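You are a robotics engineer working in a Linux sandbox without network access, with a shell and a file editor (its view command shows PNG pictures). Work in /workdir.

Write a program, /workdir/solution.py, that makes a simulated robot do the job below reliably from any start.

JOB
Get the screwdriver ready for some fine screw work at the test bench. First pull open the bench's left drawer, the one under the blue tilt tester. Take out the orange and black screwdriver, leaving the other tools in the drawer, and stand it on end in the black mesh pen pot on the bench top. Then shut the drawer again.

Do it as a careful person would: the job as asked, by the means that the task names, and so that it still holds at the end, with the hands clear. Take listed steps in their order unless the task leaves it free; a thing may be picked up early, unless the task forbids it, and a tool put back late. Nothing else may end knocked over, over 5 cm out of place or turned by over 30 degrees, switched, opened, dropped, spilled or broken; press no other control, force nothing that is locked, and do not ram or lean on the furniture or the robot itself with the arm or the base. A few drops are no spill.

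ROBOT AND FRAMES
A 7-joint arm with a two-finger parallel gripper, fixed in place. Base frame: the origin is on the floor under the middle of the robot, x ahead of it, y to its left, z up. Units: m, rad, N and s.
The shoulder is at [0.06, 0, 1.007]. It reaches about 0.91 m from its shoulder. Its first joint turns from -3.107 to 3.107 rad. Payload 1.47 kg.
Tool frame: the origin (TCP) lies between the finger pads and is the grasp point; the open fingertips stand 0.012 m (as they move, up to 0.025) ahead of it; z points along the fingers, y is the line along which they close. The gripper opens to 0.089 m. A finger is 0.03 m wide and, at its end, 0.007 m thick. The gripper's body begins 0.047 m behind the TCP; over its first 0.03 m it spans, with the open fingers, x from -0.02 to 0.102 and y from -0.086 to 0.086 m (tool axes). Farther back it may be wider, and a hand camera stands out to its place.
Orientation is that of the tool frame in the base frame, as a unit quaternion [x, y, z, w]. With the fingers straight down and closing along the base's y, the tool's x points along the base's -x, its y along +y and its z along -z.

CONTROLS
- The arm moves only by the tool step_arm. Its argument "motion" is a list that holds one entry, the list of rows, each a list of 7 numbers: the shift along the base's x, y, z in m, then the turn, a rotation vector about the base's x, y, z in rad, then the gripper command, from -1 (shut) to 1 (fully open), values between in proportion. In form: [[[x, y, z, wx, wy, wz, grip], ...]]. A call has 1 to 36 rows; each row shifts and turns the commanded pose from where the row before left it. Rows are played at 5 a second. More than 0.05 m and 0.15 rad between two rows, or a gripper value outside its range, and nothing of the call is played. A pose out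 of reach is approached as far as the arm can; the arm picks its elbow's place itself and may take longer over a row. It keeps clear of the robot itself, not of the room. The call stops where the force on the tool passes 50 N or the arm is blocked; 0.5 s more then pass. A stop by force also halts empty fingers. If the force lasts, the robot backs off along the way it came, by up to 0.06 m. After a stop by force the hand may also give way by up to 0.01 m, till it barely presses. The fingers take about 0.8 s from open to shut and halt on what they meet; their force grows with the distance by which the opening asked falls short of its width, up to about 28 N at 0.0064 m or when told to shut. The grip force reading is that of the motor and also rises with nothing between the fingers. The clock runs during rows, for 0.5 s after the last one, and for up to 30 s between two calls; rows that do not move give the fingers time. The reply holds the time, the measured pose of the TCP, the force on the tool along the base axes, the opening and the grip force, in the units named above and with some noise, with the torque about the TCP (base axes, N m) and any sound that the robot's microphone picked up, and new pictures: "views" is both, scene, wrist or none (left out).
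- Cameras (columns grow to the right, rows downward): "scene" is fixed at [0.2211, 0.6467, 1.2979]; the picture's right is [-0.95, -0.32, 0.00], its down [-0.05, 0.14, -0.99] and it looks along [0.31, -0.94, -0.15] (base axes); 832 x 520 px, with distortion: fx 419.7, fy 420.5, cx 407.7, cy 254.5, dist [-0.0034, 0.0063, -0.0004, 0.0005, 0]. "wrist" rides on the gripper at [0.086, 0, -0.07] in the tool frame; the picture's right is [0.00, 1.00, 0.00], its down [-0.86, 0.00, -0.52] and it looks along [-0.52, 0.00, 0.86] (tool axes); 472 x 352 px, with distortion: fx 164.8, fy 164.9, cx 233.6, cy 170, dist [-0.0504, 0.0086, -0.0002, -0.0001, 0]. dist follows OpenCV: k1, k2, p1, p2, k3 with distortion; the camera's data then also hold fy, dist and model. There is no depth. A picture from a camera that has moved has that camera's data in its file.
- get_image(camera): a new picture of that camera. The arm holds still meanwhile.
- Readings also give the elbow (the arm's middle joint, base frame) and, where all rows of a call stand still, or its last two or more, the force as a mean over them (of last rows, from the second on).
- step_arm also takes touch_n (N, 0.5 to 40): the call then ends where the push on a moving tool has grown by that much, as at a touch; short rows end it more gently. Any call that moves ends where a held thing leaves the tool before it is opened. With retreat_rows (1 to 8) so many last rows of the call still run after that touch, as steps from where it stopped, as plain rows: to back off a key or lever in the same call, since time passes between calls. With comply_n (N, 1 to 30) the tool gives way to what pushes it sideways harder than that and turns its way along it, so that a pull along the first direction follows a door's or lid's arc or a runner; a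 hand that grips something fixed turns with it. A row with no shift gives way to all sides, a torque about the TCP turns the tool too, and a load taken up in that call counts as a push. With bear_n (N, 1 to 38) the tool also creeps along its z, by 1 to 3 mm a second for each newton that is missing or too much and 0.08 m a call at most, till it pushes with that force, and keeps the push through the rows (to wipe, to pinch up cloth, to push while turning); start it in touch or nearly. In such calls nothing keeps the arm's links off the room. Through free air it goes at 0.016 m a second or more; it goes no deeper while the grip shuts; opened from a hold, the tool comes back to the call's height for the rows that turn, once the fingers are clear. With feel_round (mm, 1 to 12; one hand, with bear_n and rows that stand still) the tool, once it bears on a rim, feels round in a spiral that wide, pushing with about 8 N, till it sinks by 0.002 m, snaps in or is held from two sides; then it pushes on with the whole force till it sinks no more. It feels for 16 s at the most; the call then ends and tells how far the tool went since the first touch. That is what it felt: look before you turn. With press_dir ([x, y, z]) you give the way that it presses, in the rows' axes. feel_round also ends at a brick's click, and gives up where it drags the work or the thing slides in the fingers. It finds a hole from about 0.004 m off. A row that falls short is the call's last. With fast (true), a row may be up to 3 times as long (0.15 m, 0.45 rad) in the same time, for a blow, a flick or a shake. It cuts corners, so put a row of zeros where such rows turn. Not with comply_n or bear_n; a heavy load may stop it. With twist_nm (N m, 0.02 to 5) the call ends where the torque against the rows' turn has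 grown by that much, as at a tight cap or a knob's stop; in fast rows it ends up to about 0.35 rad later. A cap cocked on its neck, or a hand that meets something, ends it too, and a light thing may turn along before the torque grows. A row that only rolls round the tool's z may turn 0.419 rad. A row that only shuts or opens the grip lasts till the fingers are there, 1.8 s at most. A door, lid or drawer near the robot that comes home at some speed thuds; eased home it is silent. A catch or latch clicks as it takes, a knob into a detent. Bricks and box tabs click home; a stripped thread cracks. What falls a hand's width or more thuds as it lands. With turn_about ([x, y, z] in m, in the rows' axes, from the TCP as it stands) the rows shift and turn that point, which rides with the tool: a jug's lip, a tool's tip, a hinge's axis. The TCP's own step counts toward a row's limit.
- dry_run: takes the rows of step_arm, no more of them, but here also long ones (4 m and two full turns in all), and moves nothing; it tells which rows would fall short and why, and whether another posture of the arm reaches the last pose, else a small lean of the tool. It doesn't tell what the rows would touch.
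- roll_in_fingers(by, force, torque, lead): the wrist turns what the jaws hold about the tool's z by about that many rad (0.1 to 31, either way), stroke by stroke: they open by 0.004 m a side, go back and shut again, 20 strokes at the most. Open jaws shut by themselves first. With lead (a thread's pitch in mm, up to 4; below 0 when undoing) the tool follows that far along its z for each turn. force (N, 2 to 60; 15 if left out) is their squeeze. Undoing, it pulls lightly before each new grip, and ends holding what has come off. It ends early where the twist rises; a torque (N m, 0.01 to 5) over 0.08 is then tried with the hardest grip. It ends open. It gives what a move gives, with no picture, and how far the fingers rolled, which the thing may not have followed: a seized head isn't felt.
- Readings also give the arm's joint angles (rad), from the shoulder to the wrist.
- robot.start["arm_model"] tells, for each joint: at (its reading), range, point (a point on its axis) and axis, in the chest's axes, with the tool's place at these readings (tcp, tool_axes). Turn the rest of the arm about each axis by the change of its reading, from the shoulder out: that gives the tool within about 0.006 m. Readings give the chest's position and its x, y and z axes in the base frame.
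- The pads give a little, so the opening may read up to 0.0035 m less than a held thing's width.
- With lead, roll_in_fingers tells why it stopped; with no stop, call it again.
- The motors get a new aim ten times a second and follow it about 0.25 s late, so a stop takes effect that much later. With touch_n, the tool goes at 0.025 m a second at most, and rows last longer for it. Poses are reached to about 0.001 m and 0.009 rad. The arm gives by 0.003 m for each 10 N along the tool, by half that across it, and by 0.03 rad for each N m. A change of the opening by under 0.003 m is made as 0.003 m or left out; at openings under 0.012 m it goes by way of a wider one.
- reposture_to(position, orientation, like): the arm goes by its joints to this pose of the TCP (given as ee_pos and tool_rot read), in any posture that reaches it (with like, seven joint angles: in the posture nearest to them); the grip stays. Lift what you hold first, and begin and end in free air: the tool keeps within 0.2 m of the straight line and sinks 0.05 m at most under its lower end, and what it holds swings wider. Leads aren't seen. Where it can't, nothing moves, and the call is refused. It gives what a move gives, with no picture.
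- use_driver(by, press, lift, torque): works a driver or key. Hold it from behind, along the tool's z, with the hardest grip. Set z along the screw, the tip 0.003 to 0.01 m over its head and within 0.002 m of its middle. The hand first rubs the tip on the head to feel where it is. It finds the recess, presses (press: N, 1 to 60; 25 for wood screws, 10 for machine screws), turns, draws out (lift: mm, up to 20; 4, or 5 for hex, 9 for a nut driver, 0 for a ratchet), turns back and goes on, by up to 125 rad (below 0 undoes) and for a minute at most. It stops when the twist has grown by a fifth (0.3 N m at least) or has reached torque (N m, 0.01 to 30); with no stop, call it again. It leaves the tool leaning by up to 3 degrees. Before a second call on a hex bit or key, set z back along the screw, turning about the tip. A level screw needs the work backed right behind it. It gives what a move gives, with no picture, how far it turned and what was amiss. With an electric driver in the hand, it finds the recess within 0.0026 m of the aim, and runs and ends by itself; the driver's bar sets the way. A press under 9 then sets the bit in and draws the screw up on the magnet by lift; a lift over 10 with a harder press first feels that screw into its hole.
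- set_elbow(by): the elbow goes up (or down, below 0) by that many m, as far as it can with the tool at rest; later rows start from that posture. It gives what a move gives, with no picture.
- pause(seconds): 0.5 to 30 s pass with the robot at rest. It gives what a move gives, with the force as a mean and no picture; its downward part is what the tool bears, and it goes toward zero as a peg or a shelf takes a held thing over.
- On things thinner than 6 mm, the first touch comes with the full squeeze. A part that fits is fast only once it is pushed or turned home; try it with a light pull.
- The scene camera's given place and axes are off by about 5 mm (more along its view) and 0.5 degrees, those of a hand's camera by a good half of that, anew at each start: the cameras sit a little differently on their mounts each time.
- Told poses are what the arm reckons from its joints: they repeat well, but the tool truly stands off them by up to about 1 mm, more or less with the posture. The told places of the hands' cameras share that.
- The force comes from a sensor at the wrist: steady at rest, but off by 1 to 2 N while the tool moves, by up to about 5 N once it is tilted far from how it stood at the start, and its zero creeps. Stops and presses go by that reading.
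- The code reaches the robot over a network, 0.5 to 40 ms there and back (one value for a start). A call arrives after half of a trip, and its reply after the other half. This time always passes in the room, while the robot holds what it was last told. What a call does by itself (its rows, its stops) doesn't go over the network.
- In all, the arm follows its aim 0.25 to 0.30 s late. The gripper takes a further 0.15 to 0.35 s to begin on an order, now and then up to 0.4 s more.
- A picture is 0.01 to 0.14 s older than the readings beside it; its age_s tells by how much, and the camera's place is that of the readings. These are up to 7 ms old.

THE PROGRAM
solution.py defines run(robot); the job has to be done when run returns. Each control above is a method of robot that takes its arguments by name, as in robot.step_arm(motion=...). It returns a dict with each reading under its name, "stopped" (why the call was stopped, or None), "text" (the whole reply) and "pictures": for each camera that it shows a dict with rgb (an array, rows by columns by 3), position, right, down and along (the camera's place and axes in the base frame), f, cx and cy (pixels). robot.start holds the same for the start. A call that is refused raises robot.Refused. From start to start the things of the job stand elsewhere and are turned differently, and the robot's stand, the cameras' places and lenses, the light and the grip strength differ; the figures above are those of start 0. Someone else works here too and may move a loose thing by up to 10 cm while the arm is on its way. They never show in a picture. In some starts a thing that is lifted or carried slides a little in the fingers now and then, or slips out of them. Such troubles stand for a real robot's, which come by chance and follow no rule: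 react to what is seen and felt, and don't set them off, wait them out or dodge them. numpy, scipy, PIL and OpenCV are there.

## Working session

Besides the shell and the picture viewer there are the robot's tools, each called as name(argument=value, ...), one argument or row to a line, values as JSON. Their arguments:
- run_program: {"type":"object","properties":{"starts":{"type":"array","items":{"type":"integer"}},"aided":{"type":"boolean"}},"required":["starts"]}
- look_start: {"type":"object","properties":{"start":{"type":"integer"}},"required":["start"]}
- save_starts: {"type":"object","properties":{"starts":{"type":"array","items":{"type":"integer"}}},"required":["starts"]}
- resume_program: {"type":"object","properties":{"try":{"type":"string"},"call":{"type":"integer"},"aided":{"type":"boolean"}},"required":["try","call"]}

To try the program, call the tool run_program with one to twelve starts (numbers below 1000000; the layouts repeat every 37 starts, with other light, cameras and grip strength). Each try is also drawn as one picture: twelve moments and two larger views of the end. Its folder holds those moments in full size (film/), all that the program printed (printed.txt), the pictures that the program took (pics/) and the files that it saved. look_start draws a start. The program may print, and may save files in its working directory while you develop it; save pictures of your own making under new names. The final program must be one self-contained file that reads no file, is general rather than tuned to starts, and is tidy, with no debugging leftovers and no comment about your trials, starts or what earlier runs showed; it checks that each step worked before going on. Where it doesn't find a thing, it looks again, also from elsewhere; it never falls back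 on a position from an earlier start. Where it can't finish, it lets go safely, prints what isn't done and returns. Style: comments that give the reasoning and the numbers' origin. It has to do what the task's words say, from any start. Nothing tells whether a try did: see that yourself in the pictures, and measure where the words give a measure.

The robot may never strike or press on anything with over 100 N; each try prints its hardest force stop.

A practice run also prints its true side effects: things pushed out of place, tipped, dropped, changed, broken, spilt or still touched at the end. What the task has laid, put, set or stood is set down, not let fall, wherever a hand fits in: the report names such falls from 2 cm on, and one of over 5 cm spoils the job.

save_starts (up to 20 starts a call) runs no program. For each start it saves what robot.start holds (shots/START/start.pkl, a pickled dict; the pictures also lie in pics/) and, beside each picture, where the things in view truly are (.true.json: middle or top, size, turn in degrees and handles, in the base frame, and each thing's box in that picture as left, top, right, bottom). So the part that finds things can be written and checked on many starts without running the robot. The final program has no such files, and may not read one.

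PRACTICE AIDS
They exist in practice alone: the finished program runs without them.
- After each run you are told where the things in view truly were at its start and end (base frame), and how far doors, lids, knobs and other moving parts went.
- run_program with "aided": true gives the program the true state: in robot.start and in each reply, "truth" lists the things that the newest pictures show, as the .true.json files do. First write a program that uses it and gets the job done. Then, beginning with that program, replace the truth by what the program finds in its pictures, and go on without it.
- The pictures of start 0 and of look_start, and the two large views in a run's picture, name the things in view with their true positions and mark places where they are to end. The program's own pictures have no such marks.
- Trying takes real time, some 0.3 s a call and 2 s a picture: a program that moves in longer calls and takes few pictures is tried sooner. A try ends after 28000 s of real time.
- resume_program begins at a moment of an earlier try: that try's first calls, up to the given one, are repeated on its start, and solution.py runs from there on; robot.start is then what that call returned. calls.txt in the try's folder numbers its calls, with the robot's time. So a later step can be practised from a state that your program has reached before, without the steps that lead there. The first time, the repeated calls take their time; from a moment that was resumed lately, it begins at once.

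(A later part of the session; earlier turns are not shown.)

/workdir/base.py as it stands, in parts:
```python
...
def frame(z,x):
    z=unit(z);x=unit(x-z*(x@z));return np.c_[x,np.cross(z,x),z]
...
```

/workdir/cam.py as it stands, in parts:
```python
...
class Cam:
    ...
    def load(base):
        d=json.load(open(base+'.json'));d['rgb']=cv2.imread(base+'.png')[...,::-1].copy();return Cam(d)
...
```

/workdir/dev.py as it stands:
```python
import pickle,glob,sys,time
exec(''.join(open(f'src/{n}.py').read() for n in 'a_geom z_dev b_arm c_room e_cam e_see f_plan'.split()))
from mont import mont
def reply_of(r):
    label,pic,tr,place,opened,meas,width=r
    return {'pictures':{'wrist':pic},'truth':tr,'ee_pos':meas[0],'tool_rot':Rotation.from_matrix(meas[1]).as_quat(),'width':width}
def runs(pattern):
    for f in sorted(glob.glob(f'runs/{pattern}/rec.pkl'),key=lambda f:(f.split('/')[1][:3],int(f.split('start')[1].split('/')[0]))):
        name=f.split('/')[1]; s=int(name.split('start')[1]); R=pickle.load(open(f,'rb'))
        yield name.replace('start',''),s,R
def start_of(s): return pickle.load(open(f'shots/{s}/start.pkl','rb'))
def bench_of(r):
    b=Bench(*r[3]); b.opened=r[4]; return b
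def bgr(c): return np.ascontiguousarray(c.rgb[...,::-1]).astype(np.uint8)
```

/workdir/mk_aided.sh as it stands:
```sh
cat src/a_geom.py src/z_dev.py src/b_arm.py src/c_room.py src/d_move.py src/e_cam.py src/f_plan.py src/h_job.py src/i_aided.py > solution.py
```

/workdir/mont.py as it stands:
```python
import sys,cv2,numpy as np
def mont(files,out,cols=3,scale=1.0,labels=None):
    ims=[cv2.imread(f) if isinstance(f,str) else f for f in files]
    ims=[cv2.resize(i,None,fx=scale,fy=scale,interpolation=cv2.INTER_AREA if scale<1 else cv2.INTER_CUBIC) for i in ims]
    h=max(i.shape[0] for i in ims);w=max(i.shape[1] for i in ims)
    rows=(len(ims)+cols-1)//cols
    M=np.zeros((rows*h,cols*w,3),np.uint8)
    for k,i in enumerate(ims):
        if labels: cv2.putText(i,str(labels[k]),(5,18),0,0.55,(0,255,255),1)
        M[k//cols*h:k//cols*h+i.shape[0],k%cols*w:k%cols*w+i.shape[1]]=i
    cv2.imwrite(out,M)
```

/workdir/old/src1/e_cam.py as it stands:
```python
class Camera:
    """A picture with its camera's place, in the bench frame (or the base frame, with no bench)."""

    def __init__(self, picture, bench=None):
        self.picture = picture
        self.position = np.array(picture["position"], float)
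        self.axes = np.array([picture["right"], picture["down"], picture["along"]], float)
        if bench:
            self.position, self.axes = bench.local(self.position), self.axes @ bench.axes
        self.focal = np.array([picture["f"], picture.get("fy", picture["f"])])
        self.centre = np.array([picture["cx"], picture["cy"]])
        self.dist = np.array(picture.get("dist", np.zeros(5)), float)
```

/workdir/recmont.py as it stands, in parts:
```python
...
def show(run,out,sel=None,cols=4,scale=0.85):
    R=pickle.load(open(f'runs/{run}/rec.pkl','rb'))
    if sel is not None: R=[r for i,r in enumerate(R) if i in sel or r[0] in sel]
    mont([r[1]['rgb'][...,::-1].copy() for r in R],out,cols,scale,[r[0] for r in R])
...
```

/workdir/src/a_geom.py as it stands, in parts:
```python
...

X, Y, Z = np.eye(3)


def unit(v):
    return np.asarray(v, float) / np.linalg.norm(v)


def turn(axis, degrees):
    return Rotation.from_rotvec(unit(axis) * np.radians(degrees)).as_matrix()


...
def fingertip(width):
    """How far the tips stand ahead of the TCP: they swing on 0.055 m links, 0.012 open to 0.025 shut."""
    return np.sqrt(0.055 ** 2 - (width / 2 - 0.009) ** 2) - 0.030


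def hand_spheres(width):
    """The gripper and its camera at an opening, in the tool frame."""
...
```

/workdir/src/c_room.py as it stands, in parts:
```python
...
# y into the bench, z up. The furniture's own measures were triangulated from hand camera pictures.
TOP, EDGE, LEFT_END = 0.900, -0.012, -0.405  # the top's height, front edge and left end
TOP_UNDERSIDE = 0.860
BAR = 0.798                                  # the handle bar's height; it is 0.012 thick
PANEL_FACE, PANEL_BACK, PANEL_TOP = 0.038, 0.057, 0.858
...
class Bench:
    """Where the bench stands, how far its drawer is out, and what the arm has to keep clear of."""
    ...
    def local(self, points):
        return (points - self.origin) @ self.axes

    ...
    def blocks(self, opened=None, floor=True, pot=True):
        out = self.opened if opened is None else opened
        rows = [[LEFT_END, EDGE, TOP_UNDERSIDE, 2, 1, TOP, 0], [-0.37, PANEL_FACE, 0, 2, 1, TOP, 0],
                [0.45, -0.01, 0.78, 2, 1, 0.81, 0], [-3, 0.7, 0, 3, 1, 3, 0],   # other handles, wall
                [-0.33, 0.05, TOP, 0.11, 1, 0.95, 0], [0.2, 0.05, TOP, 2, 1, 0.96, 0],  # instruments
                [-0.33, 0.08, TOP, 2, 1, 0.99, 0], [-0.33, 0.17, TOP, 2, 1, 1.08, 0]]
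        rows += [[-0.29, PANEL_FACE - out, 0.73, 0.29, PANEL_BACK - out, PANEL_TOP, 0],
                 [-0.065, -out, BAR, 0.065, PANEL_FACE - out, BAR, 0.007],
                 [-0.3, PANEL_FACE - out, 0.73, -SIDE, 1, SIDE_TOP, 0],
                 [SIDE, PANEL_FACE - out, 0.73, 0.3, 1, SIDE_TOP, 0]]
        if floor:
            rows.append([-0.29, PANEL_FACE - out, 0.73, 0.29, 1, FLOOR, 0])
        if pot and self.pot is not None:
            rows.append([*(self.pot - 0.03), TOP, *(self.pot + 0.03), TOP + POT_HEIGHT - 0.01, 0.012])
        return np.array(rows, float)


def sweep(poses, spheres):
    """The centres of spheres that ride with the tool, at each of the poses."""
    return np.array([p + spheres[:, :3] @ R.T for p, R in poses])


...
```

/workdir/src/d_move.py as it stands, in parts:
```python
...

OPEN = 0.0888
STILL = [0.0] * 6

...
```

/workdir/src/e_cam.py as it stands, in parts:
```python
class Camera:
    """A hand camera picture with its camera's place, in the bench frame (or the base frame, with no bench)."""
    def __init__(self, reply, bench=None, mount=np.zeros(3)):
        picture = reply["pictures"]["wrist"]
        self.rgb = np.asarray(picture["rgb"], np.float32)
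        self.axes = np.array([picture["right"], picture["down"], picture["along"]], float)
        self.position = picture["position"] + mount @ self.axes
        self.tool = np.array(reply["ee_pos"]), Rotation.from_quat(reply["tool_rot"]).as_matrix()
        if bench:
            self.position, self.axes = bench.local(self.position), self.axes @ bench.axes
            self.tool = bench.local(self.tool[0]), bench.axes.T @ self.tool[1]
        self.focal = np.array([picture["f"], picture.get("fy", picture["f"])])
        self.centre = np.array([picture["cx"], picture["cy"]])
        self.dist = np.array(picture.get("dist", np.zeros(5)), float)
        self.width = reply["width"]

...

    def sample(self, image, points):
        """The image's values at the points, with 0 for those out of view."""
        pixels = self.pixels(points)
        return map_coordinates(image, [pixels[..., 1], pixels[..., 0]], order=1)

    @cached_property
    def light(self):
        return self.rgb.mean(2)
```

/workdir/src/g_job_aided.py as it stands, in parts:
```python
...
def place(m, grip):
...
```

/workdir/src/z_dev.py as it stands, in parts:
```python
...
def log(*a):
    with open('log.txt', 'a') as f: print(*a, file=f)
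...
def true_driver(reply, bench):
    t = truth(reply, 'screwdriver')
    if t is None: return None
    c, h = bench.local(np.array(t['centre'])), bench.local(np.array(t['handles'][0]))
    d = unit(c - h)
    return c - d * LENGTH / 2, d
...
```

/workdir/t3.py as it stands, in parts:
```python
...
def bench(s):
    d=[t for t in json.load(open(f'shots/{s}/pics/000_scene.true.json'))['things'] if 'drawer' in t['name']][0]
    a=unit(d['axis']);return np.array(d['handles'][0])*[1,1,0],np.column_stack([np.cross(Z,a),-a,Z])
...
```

View /workdir/v/m.png

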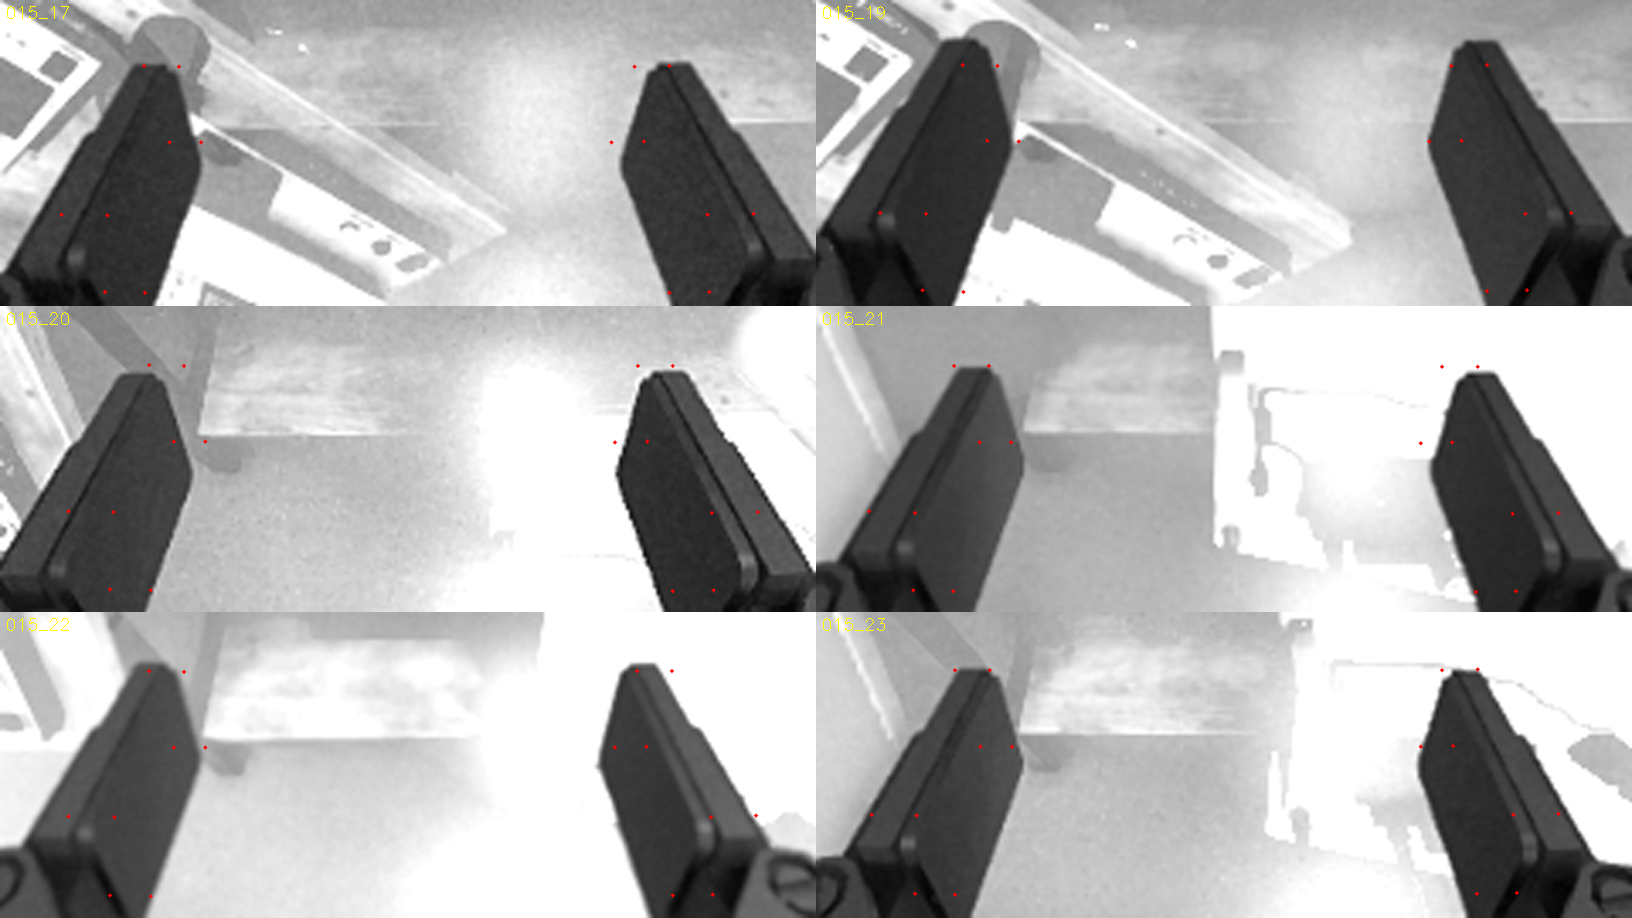

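```bash
cd /workdir; python3 - <<'E'
s=open('src/e_cam.py').read()
a=s.index('    def sample(')
s=s[:a]+'''    def sample(self, image, points):
        return values(image, self.pixels(points))

    def step_across(self, image, lines, reach):
        """By how much the image is higher `reach` pixels to the left of lines (rows of points) than to their right."""
        pixels = self.pixels(lines)
        left = np.gradient(pixels, axis=-2)[..., ::-1] * [1, -1]
        left *= reach / (np.linalg.norm(left, axis=-1, keepdims=True) + 1e-9)
        return np.nan_to_num(values(image, pixels + left) - values(image, pixels - left))

    @cached_property
    def light(self):
        return np.log(self.rgb.mean(2) + 10)


def values(image, pixels):
    return map_coordinates(image, [pixels[..., 1], pixels[..., 0]], order=1, cval=np.nan)


def polyline(corners, step):
    parts = [np.linspace(a, b, max(2, int(np.linalg.norm(np.subtract(b, a)) / step)), endpoint=False)
             for a, b in zip(corners, corners[1:])]
    return np.vstack(parts)


def climb(score, start, steps):
    """The nearest peak of a score."""
    simplex = np.vstack([np.zeros(len(steps)), np.eye(len(steps))])
    best = minimize(lambda k: -score(start + k * steps), simplex[0], method="Nelder-Mead",
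                    options={"initial_simplex": simplex, "xatol": 0.02, "fatol": np.inf})
    return start + best.x * steps, -best.fun
'''
open('src/e_cam.py','w').write(s)
E
cat > t6.py <<'E'
from dev import *
from scipy.optimize import minimize
def outline(p):
    a,t,tip,c,t2,d=p
    w=0.0444
    return polyline([(a,w+t2,tip-0.011),(a-c,w+t,tip),(a-c,w+d,tip),(-a+c,w,tip),(-a,w,tip-c),(-a,w,tip-0.022)],0.001) if 0 else np.vstack([np.linspace(u,v,n,endpoint=False)+ (np.subtract(v,u)/n/2) for u,v,n in [((a,w+t2,tip-0.011),(a-c,w+t,tip),10),((a-c,w+t,tip),(a-c,w+d,tip),6),((a-c,w+d,tip),(-a+c,w,tip),10),((-a+c,w,tip),(-a,w,tip-c),2),((-a,w,tip-c),(-a,w,tip-0.022),12)]])
def score(cams,o,m,reach=1.5):
    both=np.array([o,(o*[1,-1,1])[::-1]])
    tot=0
    for c in cams:
        L=c.tool[0]+both@c.tool[1].T-(m@c.axes)[...,None,None,:]
        tot=tot+np.clip(-c.step_across(c.light,L,reach),-.3,0.9).mean((-1,-2))
    return tot/len(cams)
D={}
for name,s,R in runs('01[045]_*'): D[s]=[Camera(reply_of(r)) for r in R if r[0]=='bench']
for s in range(37):
    if s not in D: D[s]=[Camera(start_of(s))]
p=np.array([0.014,0.007,0.012,0.002,0.007,0.001])
g=np.array(list(product(np.arange(-.009,.0091,.0015),repeat=3)))
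M={}
for it in range(5):
    o=outline(p)
    for s,cams in D.items():
        m=g[score(cams,o,g,2).argmax()] if it<2 else M[s][0]
        M[s]=climb(lambda m:score(cams,o,m),m,np.ones(3)*.001)
    A=np.array([M[s][0] for s in D]); mean=A.mean(0); print(it,p*1000,mean*1000,A.std(0)*1000,np.mean([M[s][1] for s in D]),min(M[s][1] for s in D))
    p,_=climb(lambda p:np.mean([score(D[s],outline(p),M[s][0]-mean*[0,1,1]) for s in D]),p,np.ones(6)*.0007)
print(np.array([[s,*M[s][0]*1000,M[s][1]] for s in sorted(D)]).round(1).T)
E
python3 t6.py
```

```text
0 [14.  7. 12.  2.  7.  1.] [0.47  1.633 0.136] [1.812 2.03  3.473] 0.6984077740359951 0.5873517394065857
1 [14.337  7.895 12.197  0.379  7.664  0.78 ] [0.474 0.057 0.133] [1.818 2.038 3.552] 0.7549429970818597 0.5562090277671814
2 [14.388  7.959 12.184  0.396  7.707  0.813] [0.491 0.022 0.038] [1.818 2.04  3.544] 0.754741407729484 0.5542952418327332
3 [14.395  7.95  12.171  0.39   7.711  0.788] [0.483 0.012 0.053] [1.811 2.032 3.524] 0.7548260817656646 0.5553016662597656
4 [14.432  7.966 12.16   0.427  7.689  0.789] [0.483 0.018 0.043] [1.807 2.032 3.514] 0.7548583955378145 0.5554256439208984
[[ 0.   1.   2.   3.   4.   5.   6.   7.   8.   9.  10.  11.  12.  13.  14.  15.  16.  17.  18.  19.  20.  21.  22.  23.  24.  25.  26.  27.  28.  29.  30.  31.  32.  33.  34.  35.  36. ]
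 [ 0.6  3.8  1.1  3.4  0.6 -1.  -1.  -1.2  1.6  2.4 -0.4 -0.9 -1.1  2.3 -1.5  3.3  0.4 -1.  -0.6  1.   1.5 -2.4  2.7 -0.6 -1.1 -2.9 -0.1  0.7  0.8  2.5  2.7 -0.6  0.   4.   2.  -2.3 -0.9]
 [-0.9  1.1 -1.4  2.   0.8  0.1 -2.5  2.3 -1.5  0.8 -0.8  3.4  1.6  0.5 -0.2  3.6  1.  -1.2  4.   2.8 -2.4 -3.1 -1.4 -2.9 -0.9  1.7  0.  -1.8 -0.2  0.3  4.7  0.4 -1.1 -2.2 -3.1 -0.7 -1.9]
 [ 2.5  1.9 -2.9 -6.5  3.4 -1.9 -0.2  4.5  2.3  6.2 -0.9  2.8  4.2  0.8  5.1  2.7 -1.   3.5 -1.   2.4  5.  -0.3 -3.7 -3.3 -1.5 -4.3 -4.7  3.4  0.6  0.5 -4.9  2.6 -3.   1.8 -7.4 -5.6 -1.7]
 [ 0.8  0.8  0.8  0.7  0.8  0.6  0.7  0.8  0.8  0.7  0.8  0.8  0.7  0.8  0.8  0.8  0.8  0.8  0.7  0.8  0.8  0.8  0.8  0.8  0.8  0.8  0.8  0.8  0.8  0.7  0.7  0.6  0.8  0.6  0.7  0.7  0.7]]
```

```bash
cd /workdir; cat > t7.py <<'E'
from dev import *
def col(c,P): 
    return np.nanmedian(np.stack([c.sample(c.rgb[...,k],np.array(P,float)) for k in range(3)],-1),0)
def f(v,w): 
    v=v/w; return np.array([(v[0]-v[2])/v.sum(),(v[0]-v[1])/(v[0]+v[1])])
for name,s,R in list(runs('01[045]_*'))[::2]:
    r=[r for r in R if r[0]=='bench'][1]; c=Camera(reply_of(r),bench_of(r))
    body=np.median(c.rgb[325:345,180:290].reshape(-1,3),0)
    wood=col(c,np.linspace((-.3,.02,.9),(.1,.02,.9),20)); face=col(c,np.linspace((-.3,-.012,.88),(.1,-.012,.88),20)); blue=col(c,np.linspace((-.3,.05,.91),(.1,.05,.91),20)); floor=col(c,np.linspace((-.3,-.1,0),(.1,-.1,0),20)); panel=col(c,np.linspace((-.25,.038,.76),(.2,.038,.76),20))
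    r=[r for r in R if r[0]=='pre'][-1]; c2=Camera(reply_of(r),bench_of(r)); b,d=true_driver(reply_of(r),bench_of(r))
    body2=np.median(c2.rgb[325:345,180:290].reshape(-1,3),0)
    o=col(c2,np.linspace(b+d*.084,b+d*.098,10))
    print(name,body,body2,f(body,1),'wood',f(wood,body),f(face,body),'blue',f(blue,body),'floor',f(floor,body),f(panel,body),'or',o.round(),f(o,body2))
E
python3 t7.py | sed 's/\. / /g; s/  */ /g'
```

```text
010_0 [152 152 153.] [72 71.5 71 ] [-0.002 0 ] wood [0.123 0.072] [0.131 0.074] blue [-0.178 -0.174] floor [0.018 0.009] [-0.007 -0.012] or [29 23 20.] [0.115 0.095]
010_4 [154 147 140.] [74 69 64.] [0.032 0.023] wood [0.135 0.077] [0.144 0.082] blue [-0.165 -0.162] floor [0.026 0.015] [ 0.003 -0.001] or [122 76 57.] [0.205 0.196]
010_7 [139 140 135.] [114 113 106.] [ 0.01 -0.004] wood [0.128 0.074] [0.138 0.078] blue [-0.166 -0.157] floor [0.023 0.01 ] [-0.012 -0.007] or [86 55 36.] [0.259 0.215]
010_10 [149 144 138.] [108 105 101.] [0.026 0.017] wood [0.134 0.08 ] [0.138 0.075] blue [-0.164 -0.162] floor [0.02 0.013] [0.03 0.013] or [113 63 39.] [0.324 0.271]
010_12 [148 158 164.] [61 64 64.] [-0.034 -0.033] wood [0.128 0.083] [0.131 0.074] blue [-0.168 -0.166] floor [0.011 0.009] [-0.011 -0.008] or [121 82 65.] [0.225 0.215]
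010_15 [146 145 138.] [65 65 62.] [0.019 0.003] wood [0.131 0.082] [0.138 0.09 ] blue [-0.009 -0.016] floor [0.019 0.017] [-0.001 -0.001] or [120 71 44.] [0.311 0.256]
014_7 [139 140 135.] [110 111 107.] [ 0.01 -0.004] wood [0.127 0.073] [0.136 0.081] blue [-0.174 -0.178] floor [0.021 0.012] [-0.017 -0.016] or [119 71 42.] [0.325 0.259]
014_13 [134 133 131.] [65 63 60.] [0.008 0.004] wood [0.129 0.075] [0.137 0.084] blue [-0.172 -0.175] floor [0.024 0.013] [ 0.009 -0.011] or [96 58 41.] [0.26 0.231]
014_17 [164 160 154.] [80 78 73.] [0.021 0.012] wood [0.133 0.077] [0.135 0.081] blue [-0.158 -0.16 ] floor [0.025 0.012] [ 0.002 -0.001] or [127 85 65.] [0.197 0.188]
015_17 [164 160 153.] [79 76 72.] [0.023 0.012] wood [0.128 0.078] [0.133 0.084] blue [-0.157 -0.155] floor [0.022 0.01 ] [-0.006 -0.011] or [105 63 41.] [0.28 0.233]
015_20 [195 184 175.] [132 124 119.] [0.036 0.029] wood [0.127 0.076] [0.138 0.083] blue [-0.154 -0.145] floor [0.024 0.014] [-0.006 -0.005] or [139 75 44.] [0.335 0.269]
015_22 [228 213 197.] [145 134 123.] [0.049 0.034] wood [0.126 0.075] [0.134 0.082] blue [-0.155 -0.147] floor [0.023 0.016] [-0.007 -0.007] or [154 85 51.] [0.305 0.251]
015_24 [146 140 133.] [71 68 65.] [0.031 0.021] wood [0.133 0.08 ] [0.135 0.078] blue [-0.169 -0.157] floor [0.021 0.011] [-0.012 -0.004] or [91 49 28.] [0.346 0.277]
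015_26 [206 188 173.] [148 135 124.] [0.058 0.046] wood [0.131 0.081] [0.138 0.085] blue [-0.138 -0.131] floor [0.025 0.018] [0.027 0.02 ] or [146 78 46.] [0.321 0.264]
```

```bash
cd /workdir; python3 - <<'E'
s=open('src/e_cam.py').read()
s=s.replace('''        self.rgb = np.asarray(picture["rgb"], np.float32)
''','''        rgb = np.asarray(picture["rgb"], np.float32)
        # The gripper's grey body fills the bottom of every picture, and serves as a grey card.
        grey = np.median(rgb[-12:, rgb.shape[1] * 2 // 5:rgb.shape[1] * 3 // 5], axis=(0, 1)) + 1
        self.rgb = rgb * grey.mean() / grey
''')
s=s.replace('''        return np.log(self.rgb.mean(2) + 10)
''','''        return np.log(self.rgb.mean(2) + 10)

    @cached_property
    def hidden(self):
        """NaN where the hand is in the way, else 0."""
        mask = np.zeros(self.rgb.shape[:2], np.uint8)
        fingers = np.array([s for s in hand_spheres(self.width) if abs(s[0]) < 0.012 and s[2] > -0.07])
        centres = sweep([self.tool], fingers)[0]
        sizes = self.focal[0] * fingers[:, 3] / ((centres - self.position) @ self.axes[2])
        for (u, v), size in zip(self.pixels(centres), sizes):
            cv2.circle(mask, (int(u), int(v)), int(size + 3), 1, -1)
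        mask[len(mask) * 5 // 6:] = 1
        return np.where(mask, np.nan, 0)

    @cached_property
    def warmth(self):
        """Red against blue: the wooden top has 0.13, grey things 0.02, the tester's blue -0.16."""
        r, g, b = cv2.GaussianBlur(self.rgb, (0, 0), 0.8).transpose(2, 0, 1)
        return (r - b) / (r + g + b + 10) + self.hidden
''')
open('src/e_cam.py','w').write(s)
E
cat > src/e_see.py <<'E'
def mount_error(cameras):
    """How far the camera sits off its told place (right, down, along), from where the open fingertips show."""
    x, y, tip = 0.0145, OPEN / 2, fingertip(OPEN)
    right = polyline([(x, y + 0.008, tip - 0.011), (x, y + 0.008, tip), (x, y, tip), (-x, y, tip), (-x, y, -0.01)], 0.0015)
    outlines = np.array([right, (right * [1, -1, 1])[::-1]])

    def contrast(errors, reach=1.5):
        steps = [-c.step_across(c.light, c.tool[0] + outlines @ c.tool[1].T - (errors @ c.axes)[..., None, None, :], reach)
                 for c in cameras]
        return np.clip(steps, -0.3, 0.9).mean((0, -1, -2))

    tries = np.array(list(product(np.linspace(-0.0105, 0.0105, 15), repeat=3)))
    error, found = climb(contrast, tries[contrast(tries, 2).argmax()], np.full(3, 0.001))
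    return error if found > 0.3 else np.zeros(3)


def search_bench(cameras, around):
    """Tries every place and heading for a wooden corner with the blue tester on it. Returns the best, with the
    area (m2) that speaks for it; the cameras are in the base frame."""
    cell = 0.01
    ticks = np.arange(-1.5, 1.5, cell)
    ground = np.stack(np.meshgrid(ticks + around[0], ticks + around[1]), -1)

    def evidence(height, sign, least):
        points = np.dstack([ground, np.full(ground.shape[:2], height)])
        votes = [np.clip((sign * c.sample(c.warmth, points) - least) / 0.03, -1, 1) for c in cameras]
        return (np.nansum(votes, 0) / np.maximum(1, np.isfinite(votes).sum(0))).astype(np.float32)

    wood, blue = evidence(TOP, 1, 0.075), np.maximum(evidence(0.92, -1, 0.06), -0.2)
    left, right = TESTER
    # Map, x from, x to, y from, y to, weight. The tester's lid is grey, so only its sides count.
    patches = [(wood, LEFT_END, right, EDGE, TESTER_FRONT - 0.01, 1), (wood, 0.2, 1.0, EDGE, TESTER_FRONT - 0.01, 0.5),
               (wood, LEFT_END, left - 0.01, TESTER_FRONT, 0.4, 0.5), (wood, left, right, TESTER_FRONT, 0.17, -0.3),
               (wood, LEFT_END - 0.08, LEFT_END - 0.02, -0.08, 0.4, -0.5), (wood, LEFT_END, 1.0, -0.07, -0.04, -0.3),
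               (blue, left, right, TESTER_FRONT - 0.01, TESTER_FRONT + 0.02, 3)]
    best = []
    middle = (len(ticks) / 2,) * 2
    for degrees in range(0, 360, 2):
        total = 0
        for image, x0, x1, y0, y1, weight in patches:
            view = cv2.getRotationMatrix2D(middle, degrees, 1)
            view[:, 2] -= np.array([x0 + x1, y0 + y1]) / 2 / cell
            size = round((x1 - x0) / cell), round((y1 - y0) / cell)
            total = total + weight * cv2.boxFilter(cv2.warpAffine(image, view, image.shape), -1, size, normalize=False)
        row, column = np.unravel_index(total.argmax(), total.shape)
        x, y, _ = around + turn(Z, degrees) @ [ticks[column], ticks[row], 0]
        best.append((total.max() * cell ** 2, x, y, degrees))
    area, *place = max(best)
    return Bench(*place), area
E
python3 - <<'E'
s=open('/workdir/src/c_room.py').read()
s=s.replace("BAR = 0.798 ","TESTER, TESTER_FRONT = (-0.32, 0.104), 0.05  # the blue tilt tester's two ends and its front\nBAR = 0.798 ")
open('/workdir/src/c_room.py','w').write(s)
s=open('/workdir/src/d_move.py').read()
s=s.replace("OPEN = 0.0888\n","")
open('/workdir/src/d_move.py','w').write(s)
s=open('/workdir/src/a_geom.py').read()
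s=s.replace("X, Y, Z = np.eye(3)\n","X, Y, Z = np.eye(3)\nOPEN = 0.0888  # the gripper's full opening\n")
open('/workdir/src/a_geom.py','w').write(s)
E
cat >> dev.py <<'E'
def true_bench(s):
    import json
    for f in glob.glob(f'shots/{s}/pics/*.true.json'):
        j=json.load(open(f)); j=j if isinstance(j,list) else j.get('things',j)
        for t in j:
            if 'drawer' in t['name']:
                a=unit(t['axis']); return Bench(*t['handles'][0][:2], round(np.degrees(np.arctan2(a[1], a[0])) - 270))
def berr(b,t): return np.r_[t.local(b.origin)[:2]*1000,(b.place[2]-t.place[2]+180)%360-180]
E
cat > t8.py <<'E'
from dev import *
for s in range(37):
    st=start_of(s); t=true_bench(s); t0=time.time()
    b,a=search_bench([Camera(st)],np.array(st['chest position']))
    print(s,'%.3f'%a,berr(b,t).round() if t else b.place,end=' | ' if s%3<2 else '\n')
print(time.time()-t0)
E
python3 t8.py
```

```text
0 0.073 [ 7. -3. -1.] | 1 0.062 [15. 14.  0.] | 2 0.078 [15.  4.  0.]
3 0.079 [  8. -10.  -2.] | 4 0.073 [15.  4.  0.] | 5 0.056 [ -7. -21.  -4.]
6 0.079 [15.  4.  0.] | 7 0.072 [20.  2.  3.] | 8 0.075 [5. 4. 0.]
9 0.081 [14.  2.  1.] | 10 0.060 [15. -6.  0.] | 11 0.074 [15.  4.  0.]
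12 0.045 [-32. -46. -12.] | 13 0.054 [  6. -18.  -2.] | 14 0.086 [15. -6.  0.]
15 0.050 [22. -1.  2.] | 16 0.075 [15. -6.  0.] | 17 0.089 [ 8.  8. -1.]
18 0.083 [16. -4. -1.] | 19 0.094 [ 7. -3. -1.] | 20 0.059 [20.  2. -2.]
21 0.066 [ -8. -31.  -4.] | 22 0.067 [ 8. -1. -2.] | 23 0.064 [ 5. -6.  0.]
24 0.055 [  2. -32.  -4.] | 25 0.046 [146. 376.  96.] | 26 0.074 [ 5. -6.  0.]
27 0.056 [13.  8.  2.] | 28 0.066 [10.  1. -2.] | 29 0.051 [5. 4. 0.]
30 0.081 [15. -6.  0.] | 31 0.067 [30. -2. -2.] | 32 0.077 [10. -9. -2.]
33 0.065 [-19.  -4.  -4.] | 34 0.065 [ 8. -8. -2.] | 35 0.079 [ 5. -6.  0.]
36 0.074 [ 10. -11.  -2.] | 0.9245707988739014
```

```bash
cd /workdir; python3 - <<'E'
s=open('src/e_see.py').read()
s=s.replace('''        row, column = np.unravel_index(total.argmax(), total.shape)
''','''        total[ticks < 0.25] = 0  # the robot stands in front of the bench
        row, column = np.unravel_index(total.argmax(), total.shape)
''')
s+='''

def fit_bench(cameras, bench):
    """Sets the bench exactly, by the borders of its wood: to the room, and to the tester. Cameras as above."""
    left, right = TESTER
    borders = [[(LEFT_END, 0.3, TOP), (LEFT_END, EDGE, TOP)],
               [(LEFT_END, EDGE, TOP_UNDERSIDE), (0.5, EDGE, TOP_UNDERSIDE)],
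               [(right, TESTER_FRONT, 0.93), (right, TESTER_FRONT, TOP), (left, TESTER_FRONT, TOP)]]
    borders = [polyline(corners, 0.005) for corners in borders]

    def contrast(place, reaches):
        moved = Bench(*place)
        return sum(np.clip(c.step_across(c.warmth, moved.origin + line @ moved.axes.T, reach), -0.03, 0.2).sum()
                   for c, line, reach in product(cameras, borders, reaches))

    place = bench.place
    for reaches, size in (((3, 7, 12, 18), 0.015), ((2, 5), 0.005), ((1,), 0.002)):
        place, _ = climb(lambda p: contrast(p, reaches), place, np.array([size, size, size * 150]))
    return Bench(*place)
'''
open('src/e_see.py','w').write(s)
E
cat > t9.py <<'E'
from dev import *
rng=np.random.default_rng(0); E=[]; seen=set()
for name,s,R in runs('01[045]_*'):
    if s in seen: continue
    seen.add(s)
    rs=[r for r in R if r[0]=='bench']; t=bench_of(rs[0]); t0=time.time()
    m=mount_error([Camera(reply_of(r)) for r in rs])
    cams=[Camera(reply_of(r),None,m) for r in rs]
    b0,a=search_bench(cams[:1],np.array([0,0,1.]))
    b1=fit_bench(cams[:1],b0); b2=fit_bench(cams,b1); b3=fit_bench([Camera(reply_of(r)) for r in rs],b1)
    E.append(np.r_[berr(b1,t),berr(b2,t),berr(b3,t)])
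    print(name,'%.3f'%a,berr(b0,t).round(),E[-1].round(1),'%.1f'%(time.time()-t0))
print(np.mean(E,0),np.std(E,0))
E
python3 t9.py
```

```text
010_0 0.080 [13. 11.  1.] [8.9 7.5 0.4 8.3 8.1 0.3 5.4 7.3 0.2] 1.0
010_2 0.076 [15.  4.  0.] [12.1  6.3  0.6 11.1  5.8  0.5 11.5  1.1  0.5] 1.0
010_4 0.081 [15.  4.  0.] [11.4  3.4 -0.3 10.2  3.5 -0.7  5.9  5.5 -0.7] 0.9
010_6 0.075 [5. 4. 0.] [ 7.5  5.8  0.1  6.8  6.3 -0.1  8.8  1.9 -0. ] 1.0
010_7 0.077 [14.  3.  1.] [15.5  4.3  0.3 15.1  4.4  0.1 10.9  8.7 -0.2] 1.0
010_8 0.084 [15.  4.  0.] [13.5  2.4 -0.1 13.6  2.7 -0.2  9.2  1.1 -0.3] 1.0
010_10 0.074 [15.  4.  0.] [10.2  7.9  0.4  9.8  8.   0.3 11.6  5.4  0.2] 0.9
010_11 0.077 [15.  4.  0.] [10.3  5.5  0.1 10.2  5.6 -0.1  6.4 10.4 -0.2] 0.9
010_12 0.081 [15.  4.  0.] [12.9  4.3  0.2 11.7  3.4 -0.3  7.7  7.  -0.6] 1.0
010_13 0.084 [15.  4.  0.] [15.   2.3  0.1 13.8  2.7 -0.2 11.3  2.9 -0.3] 1.0
010_15 0.076 [15.  4.  0.] [13.3  7.1 -0.1 13.1  7.5 -0.2  4.9 11.4 -0.4] 0.9
010_16 0.082 [15.  4.  0.] [13.9  4.5  0.1 13.9  4.5 -0.1 14.3  4.8 -0.1] 1.0
014_9 0.075 [14.  2.  1.] [11.1  3.9  0.1 10.4  3.4 -0.2  1.1  6.3 -0.7] 1.0
014_14 0.082 [15.  4.  0.] [13.2  4.7  0.3 13.5  3.9  0.2  9.6  5.3  0.1] 1.4
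014_17 0.078 [13.  2.  1.] [11.7  6.7  0.6 11.8  5.5  0.5 10.1  4.4  0.4] 1.7
014_18 0.076 [14.  2.  1.] [10.5  4.2 -0.1  9.3  3.6 -0.8  9.5  7.4 -0.8] 1.8
015_19 0.075 [14.  1.  1.] [10.   4.1  0.   9.   4.5 -0.2  4.4  8.1 -0.6] 1.7
015_20 0.081 [10.  7.  2.] [11.7  5.   0.3 12.1  4.6  0.3  6.   2.8  0.2] 1.9
015_21 0.081 [15.  4.  0.] [14.5 -0.4 -1.2 16.3  3.4 -0.  19.3 -1.5 -0. ] 1.9
015_22 0.078 [15.  4.  0.] [14.2  5.6  0.4 13.6  5.5  0.3 14.2  1.   0.5] 1.9
015_23 0.078 [15.  4.  0.] [14.8  5.5  0.1 14.4  5.1 -0.2 17.4 -1.3 -0. ] 2.0
015_24 0.083 [15.  4.  0.] [12.   4.  -0.1 11.1  4.5 -0.4 13.8  2.  -0.5] 1.8
015_25 0.081 [11.  8.  2.] [16.1  5.5  0.9 15.7  4.7  0.9  1.7  4.2  1. ] 1.7
015_26 0.075 [15.  4.  0.] [ 9.9  6.2  0.3  8.1  5.8  0.1 12.9  3.3  0.2] 1.9
015_28 0.075 [15.  4.  0.] [10.5  5.9  0.1 10.5  5.8 -0.   9.4  5.2 -0. ] 1.8
[12.19   4.884  0.147 11.741  4.916 -0.013  9.492  4.586 -0.083] [2.154 1.77  0.38  2.459 1.468 0.37  4.399 3.262 0.424]
```

```bash
cd /workdir; cat >> dev.py <<'E'
import os
def mounts():
    M=pickle.load(open('v/mounts.pkl','rb')) if os.path.exists('v/mounts.pkl') else {}
    return M
def mount_of(s,R,M=mounts()):
    if s not in M:
        M[s]=mount_error([Camera(reply_of(r)) for r in R if r[0]=='bench']); pickle.dump(M,open('v/mounts.pkl','wb'))
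    return M[s]
def cam_of(r,m):
    c=Camera(reply_of(r),bench_of(r),m); c.reply=reply_of(r); c.bench=bench_of(r); return c
E
cat > t10.py <<'E'
from dev import *
seen=set();A=[];L=[]
lines={'left':([(LEFT_END,0.3,TOP),(LEFT_END,EDGE,TOP)],X),'frontL':([(LEFT_END+.02,EDGE,.86),(0,EDGE,.86)],Y),'frontR':([(0,EDGE,.86),(.4,EDGE,.86)],Y),'tf':([(.1,.05,TOP),(-.3,.05,TOP)],Y),'tr':([(.104,.055,.93),(.104,.055,.903)],X),'tl':([(-.32,.055,.903),(-.32,.055,.93)],X)}
for name,s,R in runs('01[045]_*'):
    if s in seen: continue
    seen.add(s); m=mount_of(s,R); row=[]
    for r in [r for r in R if r[0]=='bench']:
        c=cam_of(r,m)
        for k,(l,d) in lines.items():
            o=np.arange(-.025,.025,.0003); P=polyline(l,.003)+o[:,None,None]*d
            row.append(o[c.step_across(c.warmth,P,1).mean(1).argmax()]*1000)
        if s==20:
            im=cv2.resize(bgr(c)[:200],None,fx=3,fy=3,interpolation=cv2.INTER_CUBIC)
            for l,d in lines.values():
                for p in c.pixels(polyline(l,.01)): cv2.circle(im,tuple(((p+.5)*3).astype(int)),1,(0,0,255),-1)
            L.append(im)
    A.append(row)
print(list(lines)); print(np.median(A,0).reshape(2,-1)); print(np.std(A,0).reshape(2,-1))
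mont(L,'v/m.png',1,1)
E
python3 t10.py
```

```text
['left', 'frontL', 'frontR', 'tf', 'tr', 'tl']
[[ 12.8  -4.9  -7.    4.7   1.1 -17.5]
 [-25.   -0.4  -0.7   6.5   0.2 -15.4]]
[[2.31  1.326 2.561 1.405 2.406 2.157]
 [6.735 1.299 1.713 1.757 1.189 3.222]]
```

View /workdir/v/m.png

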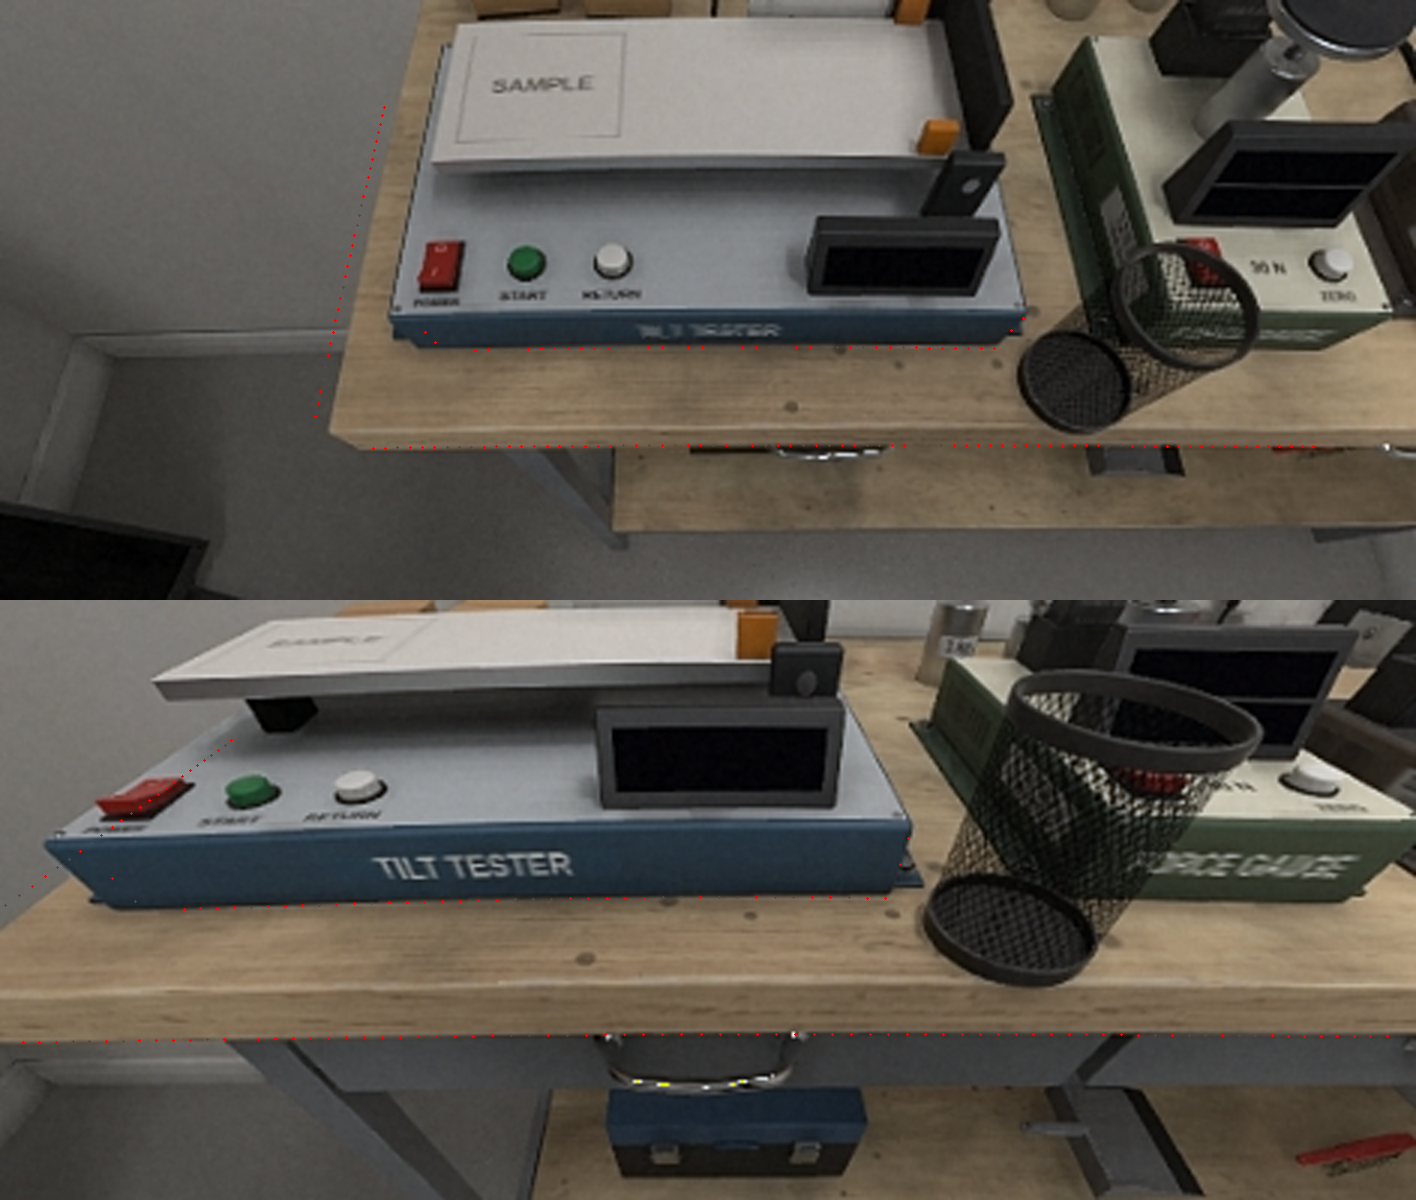

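```bash
cd /workdir; sed -i 's/0.900, -0.012, -0.405/0.900, -0.020, -0.392/; s/TOP_UNDERSIDE = 0.860/TOP_UNDERSIDE = 0.868/; s/(-0.32, 0.104), 0.05 /(-0.335, 0.104), 0.055/; s/\[-0.33, 0.05, TOP, 0.11/[-0.34, 0.05, TOP, 0.11/' src/c_room.py
sed -i 's/(right, TESTER_FRONT, TOP), (left, TESTER_FRONT, TOP)\]\]/(right, TESTER_FRONT, TOP), (left, TESTER_FRONT, TOP),\n                (left, TESTER_FRONT, 0.93)]]/' src/e_see.py; python3 t9.py | cut -c1-100 | tail -12; python3 t8.py | awk '{gsub(/ +/," ");print}'
```

```text
014_17 0.087 [3. 1. 1.] [-1.5  1.5  0.3 -1.   0.6  0.4 -2.6 -0.7  0.3] 1.7
014_18 0.085 [4. 2. 1.] [-3.  -0.7 -0.6 -1.8 -0.1 -0.5 -1.2  4.2 -0.6] 2.0
015_19 0.086 [4. 1. 1.] [-3.7 -1.5 -0.4 -2.7 -0.1 -0.4 -7.6  3.6 -0.5] 1.8
015_20 0.091 [ 5. -6.  0.] [-1.4 -0.2  0.1 -0.5 -0.3  0.1 -6.2 -2.5  0. ] 1.7
015_21 0.093 [ 5. -6.  0.] [ 4.1 -2.3 -0.2  3.1 -1.3 -0.3  7.3 -6.2 -0.2] 1.7
015_22 0.087 [ 5. -6.  0.] [ 0.7 -0.1  0.   1.   0.3  0.2  1.4 -3.5  0.2] 1.8
015_23 0.087 [ 5. -6.  0.] [-15.4 -22.4  -5.2   1.8   1.2  -0.1   5.3  -4.7  -0. ] 1.9
015_24 0.095 [ 5. -6.  0.] [-1.2 -1.  -0.4 -1.1 -0.1 -0.4  0.9 -2.5 -0.4] 1.7
015_25 0.091 [ 5. -6.  0.] [ 2.5 -0.4  0.5  1.9 -0.5  0.6  7.9 -0.3  0.7] 1.7
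015_26 0.085 [-5.  4.  0.] [-3.2  0.5 -0.1 -2.5  0.4 -0.1  0.3 -1.5 -0. ] 1.8
015_28 0.085 [5. 4. 0.] [-2.5  0.4 -0.2 -2.1  0.7 -0.1 -3.3 -0.  -0.2] 1.8
[-1.805 -1.213 -0.365 -0.844  0.206 -0.112 -2.063 -0.023 -0.133] [3.492 4.543 1.039 1.958 1.18  0.32
0 0.084 [ 7. -3. -1.] | 1 0.077 [15. 4. 0.] | 2 0.093 [ 5. -6. 0.]
3 0.089 [ 5. -16. 0.] | 4 0.084 [15. 4. 0.] | 5 0.064 [ -1. -19. -2.]
6 0.089 [15. -6. 0.] | 7 0.076 [14. -7. 1.] | 8 0.085 [-4. -7. -2.]
9 0.095 [14. 2. 1.] | 10 0.068 [ -3. -19. -2.] | 11 0.085 [15. 4. 0.]
12 0.051 [-15. -36. -6.] | 13 0.062 [ 5. -16. 0.] | 14 0.104 [ 5. -6. 0.]
15 0.057 [25. -6. 0.] | 16 0.088 [15. -6. 0.] | 17 0.108 [ 8. -2. -1.]
18 0.092 [14. -8. 1.] | 19 0.108 [ 7. -3. -1.] | 20 0.065 [20. 2. -2.]
21 0.075 [ -1. -29. -2.] | 22 0.082 [ 5. -6. 0.] | 23 0.075 [ 5. -16. 0.]
24 0.062 [ 9. -30. -2.] | 25 0.046 [ 15. -16. 0.] | 26 0.086 [15. -6. 0.]
27 0.069 [25. 4. 0.] | 28 0.075 [25. 4. 0.] | 29 0.056 [18. 0. -2.]
30 0.092 [ 15. -16. 0.] | 31 0.076 [30. -2. -2.] | 32 0.093 [15. -6. 0.]
33 0.074 [-12. -1. -2.] | 34 0.081 [15. -6. 0.] | 35 0.089 [ 5. -16. 0.]
36 0.082 [ 5. -6. 0.] | 0.6985065937042236
```

```bash
cd /workdir; sed -i 's/(((3, 7, 12, 18), 0.015), ((2, 5), 0.005), ((1,), 0.002))/(((2, 5, 8), 0.008), ((1, 2), 0.003))/' src/e_see.py; python3 t9.py | tail -2; python3 - <<'E'
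from dev import *
L=[];N=[]
for name,s,R in runs('015_start2[35]'):
    for r in R:
        if r[0] in 'lifted sight over in down away check end'.split(): L.append(r[1]['rgb'][:300,:,::-1].copy());N.append(name+r[0])
mont(L,'v/m.png',4,0.9,N)
E
```

```text
015_28 0.085 [5. 4. 0.] [-2.6  0.2 -0.3 -1.6  0.6 -0.1 -3.  -0.1 -0.2] 1.6
[-1.064 -0.511 -0.206 -0.708  0.151 -0.116 -1.935 -0.034 -0.128] [2.196 1.433 0.319 1.838 1.146 0.323 4.3   3.094 0.337]
```

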